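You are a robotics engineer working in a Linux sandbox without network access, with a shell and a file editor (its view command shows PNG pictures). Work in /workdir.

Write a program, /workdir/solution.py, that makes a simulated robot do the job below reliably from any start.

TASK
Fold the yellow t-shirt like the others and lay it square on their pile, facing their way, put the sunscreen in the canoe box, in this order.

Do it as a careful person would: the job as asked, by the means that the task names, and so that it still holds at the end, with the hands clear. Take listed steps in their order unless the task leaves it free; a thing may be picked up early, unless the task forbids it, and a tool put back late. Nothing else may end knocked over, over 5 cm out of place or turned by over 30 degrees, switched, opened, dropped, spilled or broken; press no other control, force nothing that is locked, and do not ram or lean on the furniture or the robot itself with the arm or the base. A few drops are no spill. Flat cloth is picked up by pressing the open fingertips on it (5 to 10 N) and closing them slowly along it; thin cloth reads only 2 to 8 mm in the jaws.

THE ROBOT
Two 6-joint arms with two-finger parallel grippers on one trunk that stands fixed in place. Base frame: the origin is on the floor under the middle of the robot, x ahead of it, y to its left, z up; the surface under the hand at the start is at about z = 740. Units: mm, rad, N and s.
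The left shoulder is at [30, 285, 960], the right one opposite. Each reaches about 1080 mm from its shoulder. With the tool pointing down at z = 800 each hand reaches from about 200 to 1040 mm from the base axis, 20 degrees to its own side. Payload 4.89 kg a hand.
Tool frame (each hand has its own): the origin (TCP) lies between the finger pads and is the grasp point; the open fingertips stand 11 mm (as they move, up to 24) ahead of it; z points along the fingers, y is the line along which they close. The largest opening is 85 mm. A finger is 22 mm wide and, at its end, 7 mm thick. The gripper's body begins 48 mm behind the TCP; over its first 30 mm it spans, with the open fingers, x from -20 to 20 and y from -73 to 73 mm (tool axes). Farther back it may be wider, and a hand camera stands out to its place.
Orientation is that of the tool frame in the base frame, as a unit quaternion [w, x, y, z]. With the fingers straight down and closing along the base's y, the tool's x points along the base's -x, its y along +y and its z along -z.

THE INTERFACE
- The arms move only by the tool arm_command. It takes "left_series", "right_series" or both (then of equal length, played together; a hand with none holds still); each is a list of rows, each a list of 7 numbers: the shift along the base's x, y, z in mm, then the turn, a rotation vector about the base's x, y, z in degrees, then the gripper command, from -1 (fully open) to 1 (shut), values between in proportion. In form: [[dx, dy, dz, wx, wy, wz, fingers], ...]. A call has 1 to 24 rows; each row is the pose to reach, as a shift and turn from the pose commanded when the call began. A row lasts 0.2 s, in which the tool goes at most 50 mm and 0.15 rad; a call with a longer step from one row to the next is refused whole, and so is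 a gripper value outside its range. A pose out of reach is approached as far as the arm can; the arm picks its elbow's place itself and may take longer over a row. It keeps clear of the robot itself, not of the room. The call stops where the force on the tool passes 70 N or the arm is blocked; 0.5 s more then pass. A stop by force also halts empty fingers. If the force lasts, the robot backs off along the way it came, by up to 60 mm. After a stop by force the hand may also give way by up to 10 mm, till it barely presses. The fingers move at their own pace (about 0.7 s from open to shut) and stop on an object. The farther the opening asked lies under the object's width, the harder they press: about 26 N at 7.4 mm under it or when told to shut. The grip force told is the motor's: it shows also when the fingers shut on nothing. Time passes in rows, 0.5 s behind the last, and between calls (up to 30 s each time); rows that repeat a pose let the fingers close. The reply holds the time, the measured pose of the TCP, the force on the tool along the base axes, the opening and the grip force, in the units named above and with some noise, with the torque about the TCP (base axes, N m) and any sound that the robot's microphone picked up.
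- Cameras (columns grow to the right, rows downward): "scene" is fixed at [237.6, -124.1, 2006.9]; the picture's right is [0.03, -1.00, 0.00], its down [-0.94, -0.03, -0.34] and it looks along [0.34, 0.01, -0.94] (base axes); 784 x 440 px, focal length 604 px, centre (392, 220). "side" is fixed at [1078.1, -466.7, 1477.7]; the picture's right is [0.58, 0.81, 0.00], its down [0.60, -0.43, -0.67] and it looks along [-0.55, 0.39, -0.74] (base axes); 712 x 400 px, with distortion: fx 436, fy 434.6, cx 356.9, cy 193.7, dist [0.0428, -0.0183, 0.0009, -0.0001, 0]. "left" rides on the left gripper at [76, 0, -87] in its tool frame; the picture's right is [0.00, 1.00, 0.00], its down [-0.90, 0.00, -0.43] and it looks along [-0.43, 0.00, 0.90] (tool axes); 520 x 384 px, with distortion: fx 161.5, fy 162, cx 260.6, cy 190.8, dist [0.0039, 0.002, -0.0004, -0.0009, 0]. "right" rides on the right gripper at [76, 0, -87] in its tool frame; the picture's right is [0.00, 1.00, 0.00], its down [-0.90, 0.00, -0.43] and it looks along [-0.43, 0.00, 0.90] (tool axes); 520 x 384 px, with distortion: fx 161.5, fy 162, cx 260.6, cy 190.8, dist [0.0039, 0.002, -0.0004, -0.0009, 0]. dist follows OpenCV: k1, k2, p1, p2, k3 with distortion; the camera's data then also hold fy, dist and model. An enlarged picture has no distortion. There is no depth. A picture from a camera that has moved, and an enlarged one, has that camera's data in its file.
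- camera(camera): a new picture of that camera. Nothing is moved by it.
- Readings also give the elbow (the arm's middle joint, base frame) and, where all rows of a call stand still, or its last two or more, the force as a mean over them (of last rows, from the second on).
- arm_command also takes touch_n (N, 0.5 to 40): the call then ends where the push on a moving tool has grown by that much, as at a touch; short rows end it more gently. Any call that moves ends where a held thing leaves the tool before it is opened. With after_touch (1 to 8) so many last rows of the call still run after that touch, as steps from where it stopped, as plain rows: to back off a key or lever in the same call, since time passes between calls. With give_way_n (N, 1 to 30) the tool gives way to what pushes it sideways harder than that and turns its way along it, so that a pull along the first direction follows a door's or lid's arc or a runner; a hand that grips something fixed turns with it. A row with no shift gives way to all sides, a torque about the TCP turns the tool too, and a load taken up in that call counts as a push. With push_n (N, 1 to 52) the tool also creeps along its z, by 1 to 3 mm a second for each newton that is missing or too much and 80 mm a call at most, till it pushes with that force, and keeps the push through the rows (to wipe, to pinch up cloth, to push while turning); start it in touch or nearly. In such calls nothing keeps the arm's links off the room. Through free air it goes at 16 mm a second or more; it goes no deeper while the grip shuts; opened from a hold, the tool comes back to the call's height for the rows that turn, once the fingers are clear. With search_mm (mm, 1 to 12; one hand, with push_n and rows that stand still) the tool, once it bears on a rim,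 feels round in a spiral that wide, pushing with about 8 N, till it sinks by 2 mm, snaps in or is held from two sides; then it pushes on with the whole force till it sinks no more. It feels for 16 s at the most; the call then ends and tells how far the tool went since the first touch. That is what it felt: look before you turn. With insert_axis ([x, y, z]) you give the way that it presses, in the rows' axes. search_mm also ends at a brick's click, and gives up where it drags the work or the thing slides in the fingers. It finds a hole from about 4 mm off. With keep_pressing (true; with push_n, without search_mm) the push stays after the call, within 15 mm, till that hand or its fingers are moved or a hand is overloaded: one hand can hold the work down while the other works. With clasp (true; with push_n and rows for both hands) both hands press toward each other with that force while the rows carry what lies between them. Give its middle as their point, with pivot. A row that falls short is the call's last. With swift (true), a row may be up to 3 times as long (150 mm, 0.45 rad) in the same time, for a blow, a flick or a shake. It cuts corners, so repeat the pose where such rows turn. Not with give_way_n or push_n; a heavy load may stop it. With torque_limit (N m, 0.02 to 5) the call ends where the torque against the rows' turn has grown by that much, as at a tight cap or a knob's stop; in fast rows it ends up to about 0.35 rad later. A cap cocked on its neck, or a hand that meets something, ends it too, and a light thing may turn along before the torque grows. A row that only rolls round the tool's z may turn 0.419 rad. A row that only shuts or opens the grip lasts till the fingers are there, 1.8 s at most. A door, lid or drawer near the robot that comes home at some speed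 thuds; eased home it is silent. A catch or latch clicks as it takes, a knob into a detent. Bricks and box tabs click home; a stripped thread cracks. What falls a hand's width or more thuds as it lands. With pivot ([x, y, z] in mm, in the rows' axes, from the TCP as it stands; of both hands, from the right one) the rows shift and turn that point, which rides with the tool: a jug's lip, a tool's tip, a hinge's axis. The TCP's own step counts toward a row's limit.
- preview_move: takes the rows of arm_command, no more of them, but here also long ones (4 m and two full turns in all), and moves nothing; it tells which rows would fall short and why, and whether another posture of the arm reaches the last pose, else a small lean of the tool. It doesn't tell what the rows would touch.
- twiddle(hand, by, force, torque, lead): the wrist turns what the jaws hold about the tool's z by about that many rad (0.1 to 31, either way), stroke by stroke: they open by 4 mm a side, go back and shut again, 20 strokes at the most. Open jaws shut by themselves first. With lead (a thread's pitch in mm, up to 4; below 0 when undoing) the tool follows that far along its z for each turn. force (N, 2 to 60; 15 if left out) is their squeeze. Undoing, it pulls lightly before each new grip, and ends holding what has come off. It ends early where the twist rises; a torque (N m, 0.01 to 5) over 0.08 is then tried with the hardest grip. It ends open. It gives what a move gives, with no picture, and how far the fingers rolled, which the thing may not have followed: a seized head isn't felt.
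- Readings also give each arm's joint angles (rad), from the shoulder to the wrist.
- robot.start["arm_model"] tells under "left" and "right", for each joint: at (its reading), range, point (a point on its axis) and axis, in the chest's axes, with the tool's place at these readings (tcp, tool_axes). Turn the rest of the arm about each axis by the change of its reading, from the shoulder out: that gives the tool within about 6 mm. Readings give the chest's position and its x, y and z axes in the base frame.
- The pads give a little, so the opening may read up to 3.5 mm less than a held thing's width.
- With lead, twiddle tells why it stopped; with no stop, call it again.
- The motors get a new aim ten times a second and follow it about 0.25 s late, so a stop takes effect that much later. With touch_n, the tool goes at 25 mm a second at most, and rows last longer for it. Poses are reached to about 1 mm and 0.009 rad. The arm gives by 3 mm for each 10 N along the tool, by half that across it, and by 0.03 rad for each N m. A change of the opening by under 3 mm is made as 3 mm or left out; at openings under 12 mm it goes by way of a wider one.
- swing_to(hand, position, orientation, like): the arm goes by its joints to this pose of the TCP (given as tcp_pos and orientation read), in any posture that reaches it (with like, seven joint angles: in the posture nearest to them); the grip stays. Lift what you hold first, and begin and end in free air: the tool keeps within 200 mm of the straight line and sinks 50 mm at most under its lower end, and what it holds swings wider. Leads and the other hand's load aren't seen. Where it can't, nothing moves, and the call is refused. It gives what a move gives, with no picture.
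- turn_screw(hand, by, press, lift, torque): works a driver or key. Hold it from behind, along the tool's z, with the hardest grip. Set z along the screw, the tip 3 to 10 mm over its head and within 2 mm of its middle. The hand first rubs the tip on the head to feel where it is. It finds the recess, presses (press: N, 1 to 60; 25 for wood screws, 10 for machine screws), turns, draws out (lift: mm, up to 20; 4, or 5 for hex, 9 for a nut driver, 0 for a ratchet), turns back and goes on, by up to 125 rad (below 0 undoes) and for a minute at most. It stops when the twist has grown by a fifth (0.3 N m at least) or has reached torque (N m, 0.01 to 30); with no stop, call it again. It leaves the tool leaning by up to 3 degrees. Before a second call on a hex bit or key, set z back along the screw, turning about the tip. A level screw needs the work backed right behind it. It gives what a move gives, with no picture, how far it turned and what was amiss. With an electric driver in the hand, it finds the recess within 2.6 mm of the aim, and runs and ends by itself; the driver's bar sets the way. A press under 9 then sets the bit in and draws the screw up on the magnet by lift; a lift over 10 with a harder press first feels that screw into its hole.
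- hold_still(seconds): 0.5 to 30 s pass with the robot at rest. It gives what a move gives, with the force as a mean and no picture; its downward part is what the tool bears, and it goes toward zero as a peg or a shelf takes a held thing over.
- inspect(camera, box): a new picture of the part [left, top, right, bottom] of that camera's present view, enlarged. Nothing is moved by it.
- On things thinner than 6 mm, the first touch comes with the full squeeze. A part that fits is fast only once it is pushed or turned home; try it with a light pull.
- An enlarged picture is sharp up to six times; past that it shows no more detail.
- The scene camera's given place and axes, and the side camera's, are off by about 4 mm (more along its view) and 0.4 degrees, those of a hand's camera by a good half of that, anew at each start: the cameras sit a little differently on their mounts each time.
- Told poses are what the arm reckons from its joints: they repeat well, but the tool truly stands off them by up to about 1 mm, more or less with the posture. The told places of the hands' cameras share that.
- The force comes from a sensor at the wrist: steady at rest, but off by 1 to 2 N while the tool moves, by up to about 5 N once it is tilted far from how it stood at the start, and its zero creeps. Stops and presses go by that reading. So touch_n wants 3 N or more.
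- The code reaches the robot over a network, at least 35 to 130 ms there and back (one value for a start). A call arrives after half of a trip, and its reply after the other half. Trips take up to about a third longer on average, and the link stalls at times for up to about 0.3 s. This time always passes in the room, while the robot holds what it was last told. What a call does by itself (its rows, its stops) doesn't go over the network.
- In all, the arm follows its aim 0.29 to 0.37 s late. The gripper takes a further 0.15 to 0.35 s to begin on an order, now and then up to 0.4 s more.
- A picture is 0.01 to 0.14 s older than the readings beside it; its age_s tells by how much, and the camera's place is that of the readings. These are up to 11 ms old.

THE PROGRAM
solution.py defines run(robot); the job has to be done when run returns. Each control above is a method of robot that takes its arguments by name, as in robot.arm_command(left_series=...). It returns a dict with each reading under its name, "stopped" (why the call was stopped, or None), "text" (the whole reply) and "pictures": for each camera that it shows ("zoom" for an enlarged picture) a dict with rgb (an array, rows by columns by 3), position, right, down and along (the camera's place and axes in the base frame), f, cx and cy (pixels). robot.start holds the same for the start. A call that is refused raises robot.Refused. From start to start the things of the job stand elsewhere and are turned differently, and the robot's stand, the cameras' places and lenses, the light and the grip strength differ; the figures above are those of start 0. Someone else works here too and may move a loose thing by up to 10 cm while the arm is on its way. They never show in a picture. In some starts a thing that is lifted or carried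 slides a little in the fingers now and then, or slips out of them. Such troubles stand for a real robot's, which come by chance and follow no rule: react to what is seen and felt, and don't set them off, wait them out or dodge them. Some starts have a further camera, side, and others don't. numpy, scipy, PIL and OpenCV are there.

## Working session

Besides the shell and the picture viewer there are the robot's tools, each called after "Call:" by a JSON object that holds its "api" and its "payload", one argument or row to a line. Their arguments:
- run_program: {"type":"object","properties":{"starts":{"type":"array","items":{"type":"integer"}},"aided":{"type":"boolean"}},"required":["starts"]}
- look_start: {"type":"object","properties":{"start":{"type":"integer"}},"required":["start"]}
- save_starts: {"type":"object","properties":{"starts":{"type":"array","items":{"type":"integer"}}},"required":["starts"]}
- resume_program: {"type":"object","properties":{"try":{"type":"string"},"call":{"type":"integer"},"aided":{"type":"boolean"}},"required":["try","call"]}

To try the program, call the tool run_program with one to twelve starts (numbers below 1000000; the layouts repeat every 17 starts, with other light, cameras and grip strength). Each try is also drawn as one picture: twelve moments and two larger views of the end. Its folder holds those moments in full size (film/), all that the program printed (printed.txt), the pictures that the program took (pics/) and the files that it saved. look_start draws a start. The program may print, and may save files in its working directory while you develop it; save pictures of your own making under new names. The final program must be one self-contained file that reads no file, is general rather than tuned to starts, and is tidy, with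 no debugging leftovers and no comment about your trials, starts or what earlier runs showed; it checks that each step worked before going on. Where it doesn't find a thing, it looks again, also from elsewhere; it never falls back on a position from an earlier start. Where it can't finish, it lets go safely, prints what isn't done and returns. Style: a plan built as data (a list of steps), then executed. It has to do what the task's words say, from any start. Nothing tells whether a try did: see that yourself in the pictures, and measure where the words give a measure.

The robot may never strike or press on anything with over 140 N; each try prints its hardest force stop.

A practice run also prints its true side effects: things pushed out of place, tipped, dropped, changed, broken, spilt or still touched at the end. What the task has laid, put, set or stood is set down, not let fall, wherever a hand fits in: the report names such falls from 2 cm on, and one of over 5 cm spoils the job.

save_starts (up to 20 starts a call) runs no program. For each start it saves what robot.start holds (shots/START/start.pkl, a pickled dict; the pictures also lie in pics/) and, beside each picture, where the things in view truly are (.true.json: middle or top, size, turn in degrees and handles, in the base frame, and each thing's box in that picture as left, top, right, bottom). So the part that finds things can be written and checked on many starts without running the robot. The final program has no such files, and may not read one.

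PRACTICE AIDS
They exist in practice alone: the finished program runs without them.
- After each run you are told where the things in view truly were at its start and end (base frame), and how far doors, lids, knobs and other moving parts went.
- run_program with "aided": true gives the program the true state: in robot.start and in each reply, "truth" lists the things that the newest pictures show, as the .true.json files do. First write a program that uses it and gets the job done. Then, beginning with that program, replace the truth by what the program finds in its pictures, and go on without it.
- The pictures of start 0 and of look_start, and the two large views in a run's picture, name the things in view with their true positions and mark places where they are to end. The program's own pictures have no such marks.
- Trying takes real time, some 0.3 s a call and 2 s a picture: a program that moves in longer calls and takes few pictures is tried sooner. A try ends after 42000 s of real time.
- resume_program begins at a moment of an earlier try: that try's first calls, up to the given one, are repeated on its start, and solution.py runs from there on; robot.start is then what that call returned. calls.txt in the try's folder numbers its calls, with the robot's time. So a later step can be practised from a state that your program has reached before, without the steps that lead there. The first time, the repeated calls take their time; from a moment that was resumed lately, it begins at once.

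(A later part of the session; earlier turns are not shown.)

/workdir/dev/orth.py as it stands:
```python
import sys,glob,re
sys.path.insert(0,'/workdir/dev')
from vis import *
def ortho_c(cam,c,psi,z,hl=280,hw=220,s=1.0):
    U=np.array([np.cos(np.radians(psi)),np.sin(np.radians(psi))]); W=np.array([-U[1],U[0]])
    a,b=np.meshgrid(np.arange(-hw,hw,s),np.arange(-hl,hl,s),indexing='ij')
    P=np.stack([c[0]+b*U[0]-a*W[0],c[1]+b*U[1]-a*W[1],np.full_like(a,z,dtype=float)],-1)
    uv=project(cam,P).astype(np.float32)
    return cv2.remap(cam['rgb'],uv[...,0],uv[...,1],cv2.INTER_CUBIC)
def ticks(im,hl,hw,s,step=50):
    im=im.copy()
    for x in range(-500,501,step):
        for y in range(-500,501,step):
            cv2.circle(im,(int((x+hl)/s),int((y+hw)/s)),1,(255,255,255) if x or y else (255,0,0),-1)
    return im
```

```bash
cd /workdir; ls runs/017_start160 runs/017_start160/* | head -40; ls runs/017_start158/pics 2>/dev/null | head -50; cat dev/stage.py; cat runs/017_start158/log.txt | cut -c1-220; nproc; free -g
```

```text
runs/017_start160/calls.txt
runs/017_start160/film.png
runs/017_start160/log.txt
runs/017_start160/printed.txt
runs/017_start160/solution.py

runs/017_start160:
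calls.txt
film.png
log.txt
printed.txt
solution.py
"""rectified stage pictures of a batch: python dev/stage.py RUN stage [starts] -> /tmp/a.png"""
import sys,glob,re,json
sys.path.insert(0,'/workdir/dev')
from orth import *
def founds(d):
    """(step, name, middle, truth, picture) for each FOUND line"""
    out=[]; step=None; t=0
    calls=[(int(m[1]),float(m[2])) for m in (re.match(r'\s*(\d+) ([\d.]+) s inspect',l) for l in open(d+'/calls.txt')) if m]
    pics=list(zip([t for n,t in calls],sorted(glob.glob(d+'/pics/*zoom.png'))))
    for l in open(d+'/log.txt'):
        if l.startswith('STEP'): step=l.split()[1]
        m=re.match(r'\s+t=([\d.]+)',l)
        if m: t=float(m[1])
        m=re.match(r'FOUND (\w+) (\[.*?\]) \d+ (.*)',l)
        if m:
            f=next((f for n,f in pics if n>=t-.05),None)
            out.append((step,m[1],json.loads(m[2]),json.loads(m[3]),f))
    return out
if __name__=='__main__':
    run,stage=sys.argv[1:3]; ims=[]
    ds=sorted(glob.glob(f'/workdir/runs/{run}_start*'),key=lambda d:int(d.split('start')[1]))
    if len(sys.argv)>3 and sys.argv[3]!='all': ds=[f'/workdir/runs/{run}_start{s}' for s in sys.argv[3].split(',')]
    z,hl,hw,s,n={'fold_side':(745,260,190,1.1,4),'fold_in_half':(750,250,125,.8,3),'line_up':(762,150,130,.7,4),'lay_on_pile':(762,150,130,.7,4),'square_up':(805,160,140,.7,4)}[stage]
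    for d in ds:
        F=founds(d); f=[x for x in F if x[0]==stage and x[1]=='shirt']
        if not f: continue
        f=f[-1 if stage=='square_up' else 0]; c,psi=f[2],-12; log=open(d+'/log.txt').read()
        if stage in('square_up','lay_on_pile'):
            m=re.findall(r'FOUND pile.*\n  block (\[.*?\]) (\S+)',log)[-1]; psi=float(m[1])
            if stage=='square_up': c=json.loads(m[0])
        im=ticks(ortho_c(loadpic(f[4]),c,psi,z,hl,hw,s),hl,hw,s)
        if stage=='square_up': cv2.rectangle(im,(int((hl-114.5)/s),int((hw-94.5)/s)),(int((hl+114.5)/s),int((hw+94.5)/s)),(255,0,255),1)
        v=re.search(r'layout \d+ (\{.*\})',open(d+'/log.txt').read()); v=' '.join(k[:2]+str(x) for k,x in eval(v[1]).items()) if v else ''
        cv2.putText(im,d.split('start')[1]+' '+v[:44]+(' z%d'%f[3]['top_z'] if f[3] else ''),(3,14),0,.42,(255,255,255),1); ims.append(im)
    save(sys.argv[4] if len(sys.argv)>4 else '/tmp/a.png',tile(ims,n))
STEP survey 0
  t=2.1   | l (727 269) h369 y0 F[0, 0, 0] w85.1 g0 | r (728 -269) h368 y0 F[-1, 0, 0] w85.1 g0 
  t=3.4   | l (727 270) h368 y0 F[0, 0, 0] w85.1 g0 
  t=4.7   | l (728 269) h369 y0 F[0, 0, 0] w85.1 g0 
  t=7.4   | l (863 548) h215 y-29 F[0, 0, 0] w85.1 g0 
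FOUND pile [827.7, 570.4] 37376 null
  block [825.2, 570.6] -5.0 222.4 179.5
  t=9.1   | l (799 435) h216 y-29 F[0, 1, 0] w85.1 g0 
  t=10.8   | l (862 548) h218 y-30 F[0, 0, 0] w85.1 g0 
FOUND pile [827.4, 570.4] 36857 null
  block [825.1, 570.6] -5.0 220.5 178.2
layout 5 {'aside': 18, 'dip': (2, 6)}
pile top 38.0 size [226.5, 187.2] table [242.2, -500.8] [969.0, 799.8]
STEP turn_over 11
  t=14.1   | l (765 132) h416 y0 F[0, 0, 0] w85.1 g0 
FOUND shirt [768.5, 129.1] 157821 null
  shirt [546.3, 129.2] 0.0 446.6 162.0 257.6 108.0 0.4
  t=20.5   | l (977 231) h150 y-169 F[0, 1, 1] w36.4 g0 | r (584 -18) h150 y0 F[0, 0, 0] w35.3 g0 
  t=22.6   | r (583 231) h78 y0 F[-1, 1, 1] w35.3 g0 | l (976 230) h79 y-169 F[0, 1, 1] w36.4 g0 
  changed 169.2
  changed 0.0
  t=24.4   | r (584 229) h5 y0 F[0, 1, 2] w35.3 g0 | l (976 230) h4 y-169 F[0, 0, 1] w36.4 g0 
  t=25.6 {'push_n': 7}  | r (584 230) h3 y0 F[0, 0, 5] w35.3 g1 | l (977 230) h2 y-169 F[-1, 1, 7] w36.4 g1 
  t=33.5 {'push_n': 7}  | r (584 230) h4 y0 F[1, 2, 8] w3.2 g16 | l (977 229) h3 y-169 F[-2, -1, 8] w3.6 g41 
  t=36.5   | r (469 115) h226 y21 F[0, 2, 0] w3.2 g16 | l (839 266) h225 y-147 F[-1, 0, -1] w3.6 g41 
  t=44.0   | r (654 -159) h377 y167 F[-1, 1, 0] w3.2 g16 | l (264 -77) h377 y-1 F[1, 0, 0] w3.2 g40 
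  t=51.6   | r (750 289) h16 y167 F[0, 0, -1] w3.2 g15 | l (360 371) h15 y-1 F[1, -1, 0] w3.2 g41 
  t=54.6   | l (359 372) h81 y-1 F[0, 0, 0] w26.5 g0 | r (739 277) h80 y167 F[0, 0, -2] w25.9 g0 
STEP fold_side 687
  t=58.9   | r (579 -290) h219 y90 F[0, 1, 0] w25.9 g0 
  t=62.7   | l (520 165) h304 y-101 F[0, 0, 0] w26.5 g0 
FOUND shirt [536.3, 209.4] 119086 null
  flap 76.8 tip [-107.0, -347.7] length 442.4
  t=67.1   | l (310 137) h79 y-11 F[0, 1, 0] w37.3 g0 | r (609 -3) h78 y181 F[0, 1, 0] w41.9 g0 
  changed 1.0
  changed 0.0
  t=68.8   | l (310 136) h3 y-11 F[0, 0, 1] w37.3 g0 | r (608 -4) h4 y181 F[-1, 1, 0] w41.9 g0 
  t=70.1 {'push_n': 7}  | l (311 136) h1 y-11 F[0, 0, 3] w37.6 g0 | r (608 -4) h0 y181 F[0, 1, 4] w42.5 g0 
  t=72.4 {'push_n': 7}  | l (315 152) h2 y-11 F[-2, -2, 10] w2.9 g10 | r (608 14) h2 y181 F[0, -2, 7] w4.0 g4 
  t=77.0   | l (330 252) h27 y-11 F[1, 0, 1] w2.9 g11 | r (655 255) h59 y181 F[0, 0, 0] w4.0 g4 
  t=79.8   | l (338 289) h92 y-11 F[0, 1, 1] w29.5 g0 | r (647 261) h123 y181 F[0, 0, -1] w30.1 g0 
STEP fold_in_half 921
  t=83.8   | r (579 -290) h220 y89 F[-1, 1, 0] w30.1 g0 
  t=87.5   | l (537 214) h229 y-101 F[0, 0, 0] w29.5 g0 
FOUND shirt [536.8, 253.3] 79865 null
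  block [541.2, 252.6] -10.1 447.4 187.6
  depth 49.4 48.1
  t=90.8   | l (744 293) h82 y-100 F[0, 0, 0] w35.6 g0 | r (719 144) h83 y79 F[0, 2, 0] w36.0 g0 
  changed 0.0
  changed 136.0
  t=92.6   | l (744 292) h8 y-99 F[0, 0, 0] w35.6 g0 | r (718 143) h7 y79 F[-1, 0, 1] w36.0 g0 
  t=93.9 {'push_n': 7}  | l (744 293) h3 y-99 F[0, 0, 1] w35.6 g0 | r (718 143) h3 y79 F[0, 0, 3] w36.0 g0 
  t=96.2 {'push_n': 7}  | l (728 295) h4 y-99 F[1, -1, 6] w3.2 g41 | r (702 146) h4 y79 F[1, 2, 8] w3.2 g16 
  t=103.5   | l (363 363) h57 y-99 F[0, 0, 0] w3.2 g41 | r (328 210) h58 y79 F[0, 1, -1] w2.3 g14 
  t=106.2   | l (356 364) h122 y-99 F[0, 0, 0] w26.5 g0 | r (320 212) h122 y79 F[0, 0, -1] w26.5 g0 
STEP line_up 1263
  t=110.1   | r (579 -290) h219 y80 F[0, 1, 0] w26.5 g0 
  t=113.5   | l (862 548) h218 y-30 F[0, 0, -1] w26.5 g0 
FOUND pile [827.4, 570.5] 36864 null
  block [825.1, 570.7] -5.0 220.5 178.2
  t=117.4   | l (382 235) h192 y-100 F[0, 1, 0] w25.9 g0 
FOUND shirt [414.8, 275.5] 38843 null
  block [411.1, 277.2] -9.9 225.7 183.6
  emblem [9.4, -5.3]
  to go [105.2, 126.0] 4.9 45.0
  t=121.2   | l (488 347) h86 y-9 F[0, 0, 0] w45.2 g0 
  changed 0.0
  t=122.8   | l (486 346) h12 y-9 F[0, 0, 0] w45.2 g0 
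  t=124.0 {'push_n': 7}  | l (486 346) h7 y-9 F[0, 0, 0] w45.2 g0 
  t=126.5 {'push_n': 7}  | l (483 325) h7 y-9 F[0, 2, 5] w4.9 g40 
  t=129.4   | l (604 441) h22 y-5 F[-1, 0, 0] w4.9 g41 
  t=132.4   | l (604 440) h87 y-5 F[0, 0, 0] w29.5 g0 
STEP lay_on_pile 1503
  t=135.1   | l (862 549) h217 y-30 F[-1, 0, 0] w29.5 g0 
FOUND pile [827.4, 570.7] 36977 null
  block [825.1, 570.9] -5.0 220.8 178.5
  t=138.1   | l (531 337) h191 y-95 F[0, 0, 0] w29.5 g0 
FOUND shirt [541.9, 376.3] 37707 null
  block [539.1, 377.7] -4.9 224.6 180.4
  emblem [11.1, -3.5]
  grip [77.2, 62.4] 38.9
  t=140.2   | l (643 431) h86 y-94 F[0, 0, -1] w44.8 g0 
  changed 19.0
  t=141.8   | l (642 430) h12 y-94 F[0, 0, 0] w44.8 g0 
  t=143.0 {'push_n': 7}  | l (641 431) h6 y-94 F[0, 0, 0] w44.8 g0 
  t=146.0 {'push_n': 7}  | l (622 432) h8 y-94 F[0, -1, 6] w7.2 g31 
  t=149.1   | l (919 627) h61 y-97 F[0, -1, 0] w6.8 g30 
  t=151.9   | l (919 627) h126 y-97 F[0, 0, 0] w30.1 g0 
STEP square_up 1755
  t=153.8   | l (821 530) h246 y-94 F[0, 0, 0] w30.1 g0 
FOUND shirt [829.8, 575.5] 38427 null
  block [826.7, 575.9] -3.9 224.9 185.4
stack [1.6, 11.9] union [1.1, 5.2] 224.9 185.4 1.1
STEP box_sunscreen 1757
  t=157.1   | r (728 -269) h368 y0 F[-1, 0, 0] w26.5 g0 
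  t=159.1   | r (791 -277) h207 y0 F[0, 1, 0] w26.5 g0 
FOUND canoe box [748.5, -275.9] 16384 null
  t=161.0   | r (727 -270) h369 y0 F[0, 0, 0] w26.5 g0 
  t=164.5   | r (856 -223) h149 y-89 F[-1, 0, 1] w26.5 g0 
  bottle [856.6, -144.5] 38.0 38.0
  t=167.8   | r (856 -143) h143 y-8 F[-1, 0, 1] w72.7 g0 
  at hover [0.0, -0.8] 308.6 329.2
  t=173.6 {'touch_n': 5}  | r (856 -144) h38 y-8 F[0, 1, 1] w72.7 g0 
  t=176.1   | r (856 -144) h38 y-8 F[0, 1, 1] w35.6 g41 
  t=177.7   | r (856 -144) h132 y-8 F[0, 1, 0] w35.6 g40 
  t=179.9   | r (748 -276) h132 y-8 F[-1, 1, 0] w35.6 g41 
  changed 48.0
  t=185.3 {'touch_n': 5} stopped in row 23 (right hand): the force on the tool changed by as much as was asked; the commanded pose now lies on the row's line, as far along as the tool got | r (749 -275) h42 y-8 F[0, 1, 1
  t=188.0   | r (748 -275) h107 y-8 F[0, 1, 0] w53.6 g0 
  t=189.4   | r (792 -276) h207 y0 F[-1, 0, 0] w53.6 g0 
FOUND canoe box [748.7, -275.8] 16337 null
END {}
2
               total        used        free      shared  buff/cache   available
Mem:               3           0           3           0           0           3
Swap:              0           0           0
```

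View /workdir/start0/pics/000_scene.png

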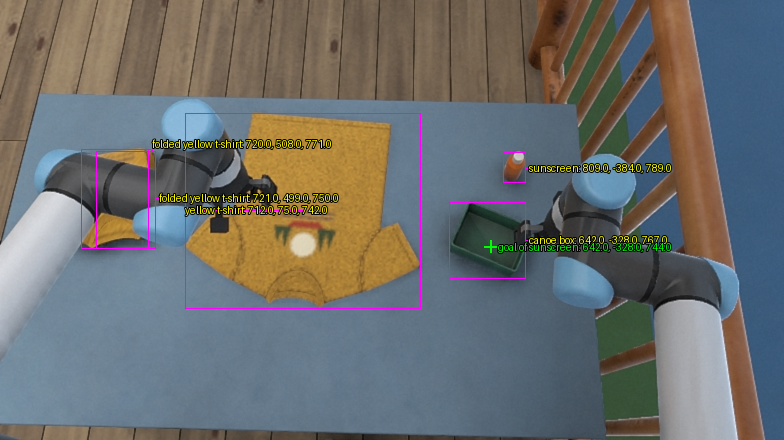

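View /workdir/runs/017_start158/film.png

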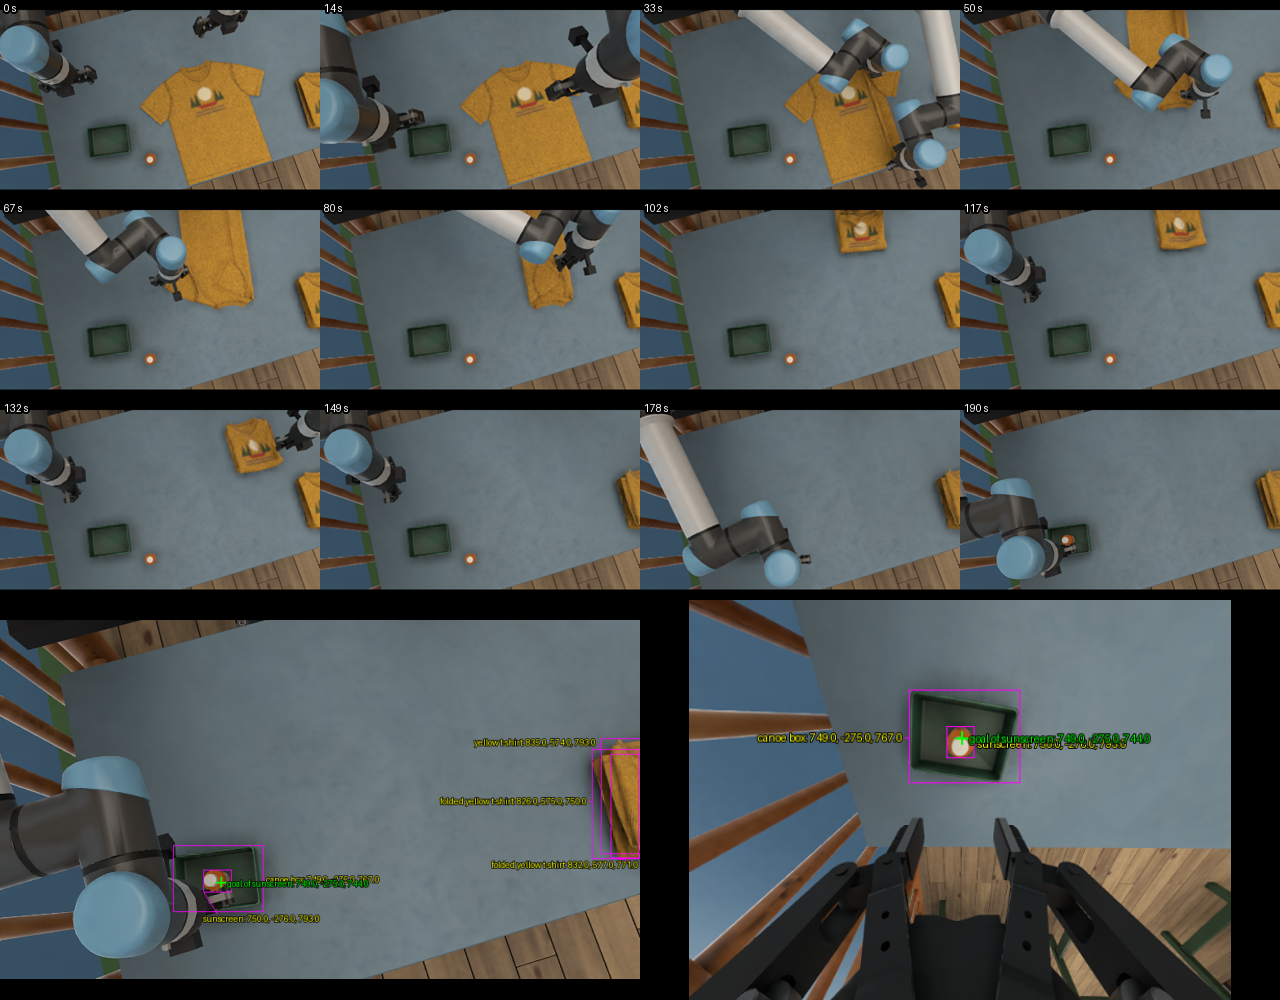

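```bash
cd /workdir; ls pics | head; ls runs/*/pics 2>/dev/null | head -30; find runs -name '*.png' | grep -v film.png | wc -l; cat runs/017_start158/printed.txt; cat dev/orth.py dev/vis.py; ls /tmp
```

```text
0
The shirt lies folded on the pile, and the sunscreen is in the canoe box.
import sys,glob,re
sys.path.insert(0,'/workdir/dev')
from vis import *
def ortho_c(cam,c,psi,z,hl=280,hw=220,s=1.0):
    U=np.array([np.cos(np.radians(psi)),np.sin(np.radians(psi))]); W=np.array([-U[1],U[0]])
    a,b=np.meshgrid(np.arange(-hw,hw,s),np.arange(-hl,hl,s),indexing='ij')
    P=np.stack([c[0]+b*U[0]-a*W[0],c[1]+b*U[1]-a*W[1],np.full_like(a,z,dtype=float)],-1)
    uv=project(cam,P).astype(np.float32)
    return cv2.remap(cam['rgb'],uv[...,0],uv[...,1],cv2.INTER_CUBIC)
def ticks(im,hl,hw,s,step=50):
    im=im.copy()
    for x in range(-500,501,step):
        for y in range(-500,501,step):
            cv2.circle(im,(int((x+hl)/s),int((y+hw)/s)),1,(255,255,255) if x or y else (255,0,0),-1)
    return im
import numpy as np, cv2, pickle, json
def project(cam,P):
    P=np.asarray(P,float)-np.asarray(cam['position'])
    z=P@np.asarray(cam['along']); x=P@np.asarray(cam['right'])/z; y=P@np.asarray(cam['down'])/z
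    if cam.get('dist') is not None:
        k1,k2,p1,p2,k3=cam['dist']; r2=x*x+y*y; g=1+k1*r2+k2*r2**2+k3*r2**3
        x,y=x*g+2*p1*x*y+p2*(r2+2*x*x), y*g+p1*(r2+2*y*y)+2*p2*x*y
    u=cam['f']*x+cam['cx']; v=cam.get('fy',cam['f'])*y+cam['cy']
    u=np.where(z>0,u,-1e4)
    return np.stack([u,v],-1)
def ortho(cam,z=742,x0=150,x1=1150,y0=-700,y1=900,s=2.0):
    xs=np.arange(x1,x0,-s); ys=np.arange(y1,y0,-s)
    X,Y=np.meshgrid(xs,ys,indexing='ij')
    uv=project(cam,np.stack([X,Y,np.full_like(X,z)],-1)).astype(np.float32)
    return cv2.remap(cam['rgb'],uv[...,0],uv[...,1],cv2.INTER_LINEAR)
def grid(im,x1,y1,s,step=100):
    im=im.copy();h,w=im.shape[:2]
    for x in range(-2000,2000,step):
        r=int(round((x1-x)/s))
        if 0<=r<h: cv2.line(im,(0,r),(w,r),(255,255,255),1) if 0 else None; im[r,::6]=255; cv2.putText(im,str(x),(0,r-2),0,0.35,(255,255,255),1)
    for y in range(-2000,2000,step):
        c=int(round((y1-y)/s))
        if 0<=c<w: im[::6,c]=255; cv2.putText(im,str(y),(c+2,10),0,0.35,(255,255,255),1)
    return im
def load(i): return pickle.load(open(f'/workdir/shots/{i}/start.pkl','rb'))
def loadpic(path):
    c=json.load(open(path.replace('.png','.json'))); c['rgb']=cv2.imread(path)[...,::-1].copy(); return c
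def save(p,im): cv2.imwrite(p,im[...,::-1])
def tile(ims,n):
    h=max(i.shape[0] for i in ims); w=max(i.shape[1] for i in ims)
    ims=[np.pad(i,((0,h-i.shape[0]),(0,w-i.shape[1]),(0,0))) for i in ims]
    while len(ims)%n: ims.append(ims[0]*0)
    return np.vstack([np.hstack(ims[j:j+n]) for j in range(0,len(ims),n)])
a.png
b.png
bash_jobs.1000
bash_tool_0804c664-0b36-4269-8838-d3b35b90914e
c.png
d.png
lay.py
line_io_timeout_responses
log.txt
m0.png
m1.png
m2.png
s1.png
s2.png
s3.png
s4.png
sol.py
t.py
truth.json
v.py
```

View /tmp/s3.png

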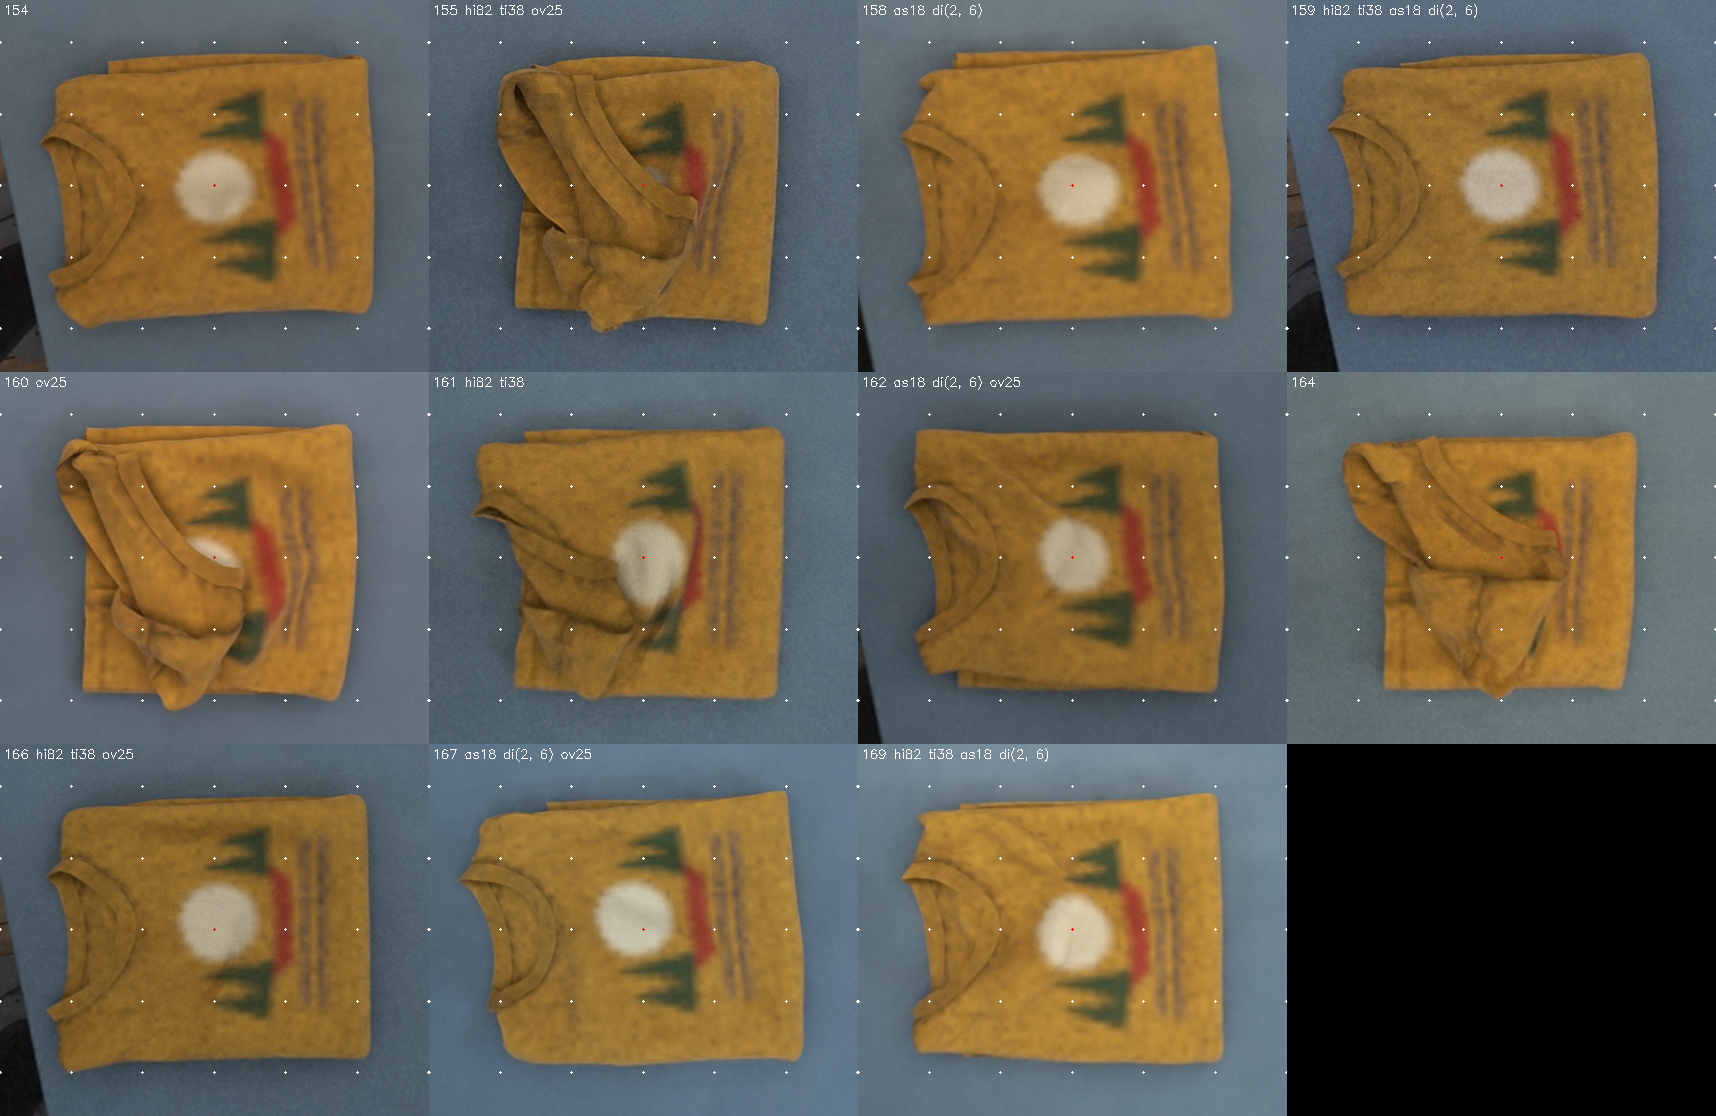

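View /tmp/s4.png

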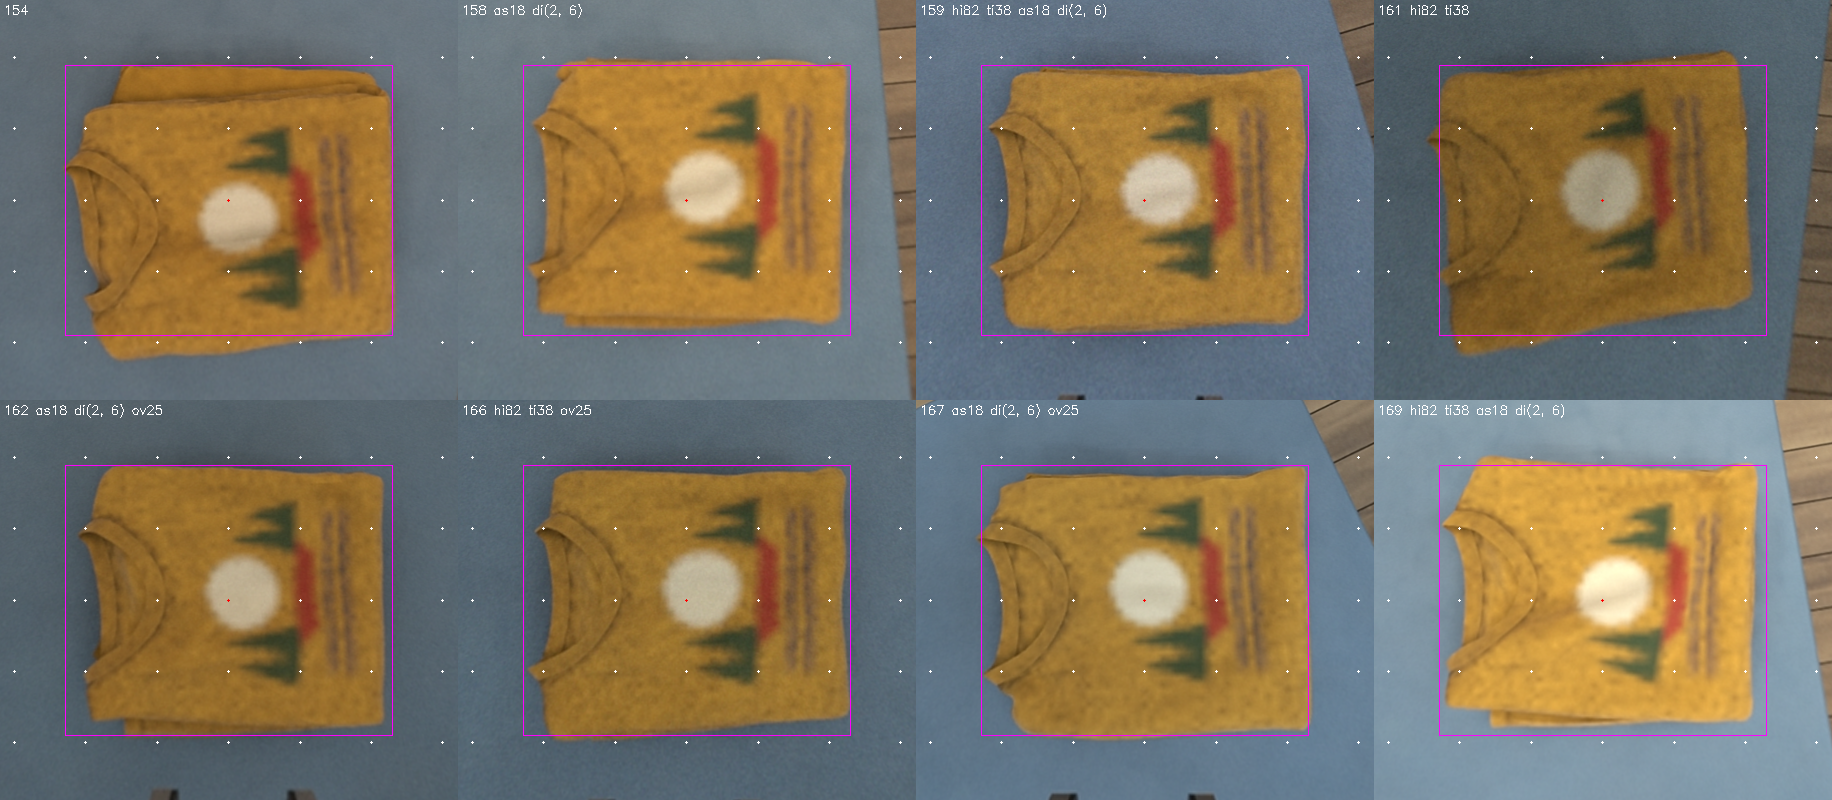

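View /tmp/s2.png

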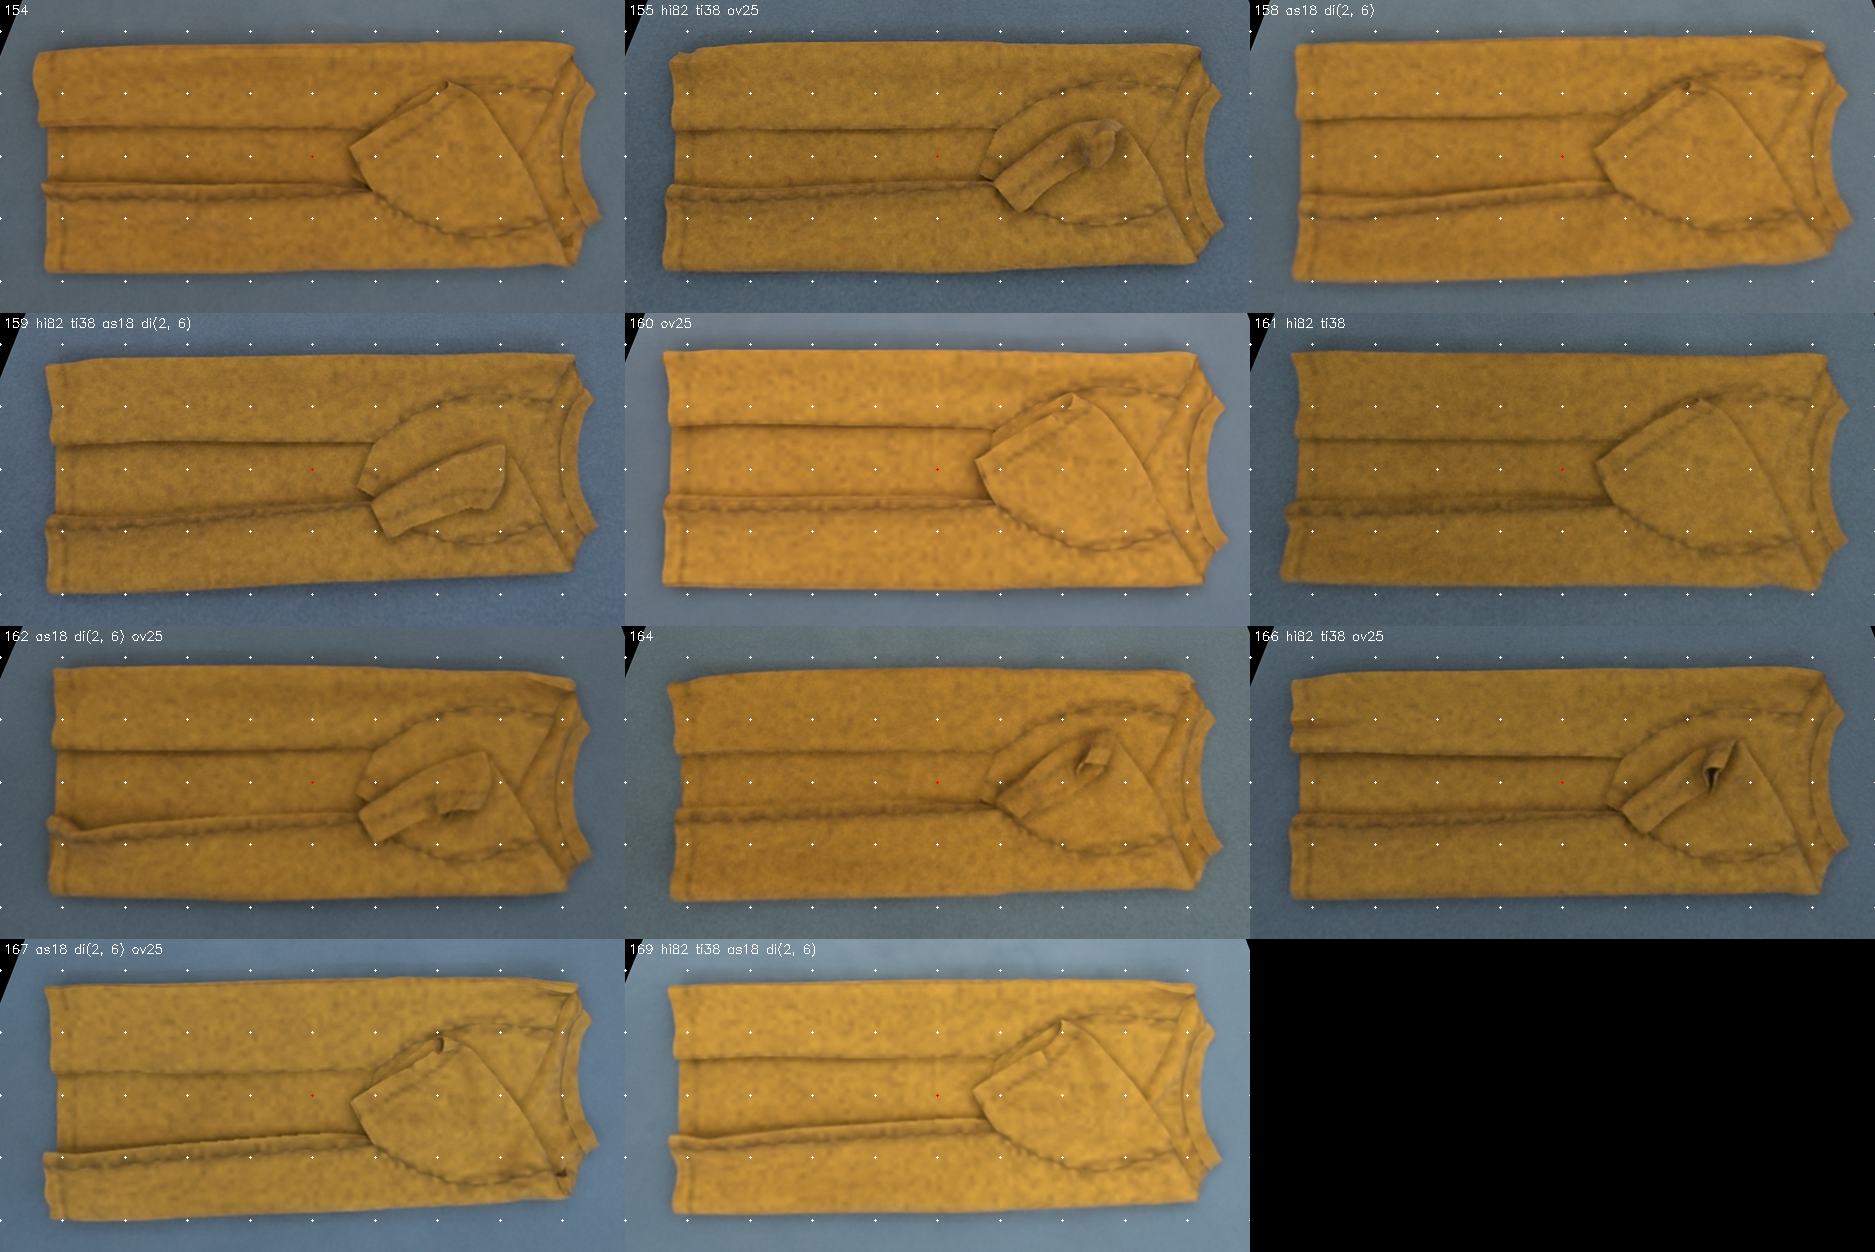

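```bash
cd /workdir; for d in runs/015_start* runs/013_start*; do echo -n "${d##*/} "; sed -n '/STEP line_up/,$p' $d/log.txt | grep "FOUND shirt" | grep -oE '"top_z": [0-9.]+' | tr '\n' ' '; echo; done; sed -n '/STEP line_up/,$p' runs/015_start119/log.txt | grep "FOUND shirt" | head -1 | cut -c1-900
```

```text
015_start119 "top_z": 783.0 "top_z": 783.0 "top_z": 821.0 
015_start120 "top_z": 812.0 "top_z": 811.0 "top_z": 828.0 
015_start122 "top_z": 809.0 "top_z": 809.0 "top_z": 821.0 
015_start125 "top_z": 776.0 "top_z": 776.0 "top_z": 820.0 
015_start126 "top_z": 786.0 "top_z": 785.0 "top_z": 823.0 
015_start127 "top_z": 778.0 "top_z": 778.0 "top_z": 821.0 
015_start128 "top_z": 779.0 "top_z": 779.0 "top_z": 821.0 
015_start129 "top_z": 793.0 "top_z": 792.0 "top_z": 822.0 
015_start130 "top_z": 810.0 "top_z": 782.0 "top_z": 820.0 
015_start132 "top_z": 800.0 "top_z": 800.0 "top_z": 821.0 
015_start133 "top_z": 782.0 "top_z": 782.0 "top_z": 820.0 
015_start135 "top_z": 781.0 "top_z": 780.0 "top_z": 821.0 
013_start0 
013_start1 
013_start10 "top_z": 789.0 "top_z": 789.0 
013_start12 "top_z": 775.0 "top_z": 775.0 "top_z": 818.0 
013_start14 "top_z": 782.0 "top_z": 782.0 "top_z": 823.0 
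013_start15 "top_z": 776.0 "top_z": 776.0 "top_z": 818.0 
013_start2 "top_z": 778.0 "top_z": 778.0 "top_z": 817.0 
013_start3 "top_z": 783.0 "top_z": 783.0 "top_z": 818.0 
013_start4 "top_z": 779.0 "top_z": 779.0 "top_z": 819.0 
013_start5 "top_z": 784.0 "top_z": 785.0 "top_z": 824.0 
013_start6 "top_z": 785.0 "top_z": 785.0 
013_start9 "top_z": 807.0 "top_z": 805.0 "top_z": 822.0 
FOUND shirt [404.5, 249.3] 37524 {"centre": [411.0, 246.0, 754.0], "corners": [[313.0, 342.0, 757.0], [294.0, 190.0, 774.0], [495.0, 150.0, 759.0], [521.0, 323.0, 758.0]], "top_z": 783.0, "own_corners": [[323.0, 236.0, 752.0], [338.0, 290.0, 746.0], [363.0, 209.0, 761.0], [405.0, 167.0, 753.0]], "lies_open": 0.28, "neck": [293.0, 256.0, 742.0]}
```

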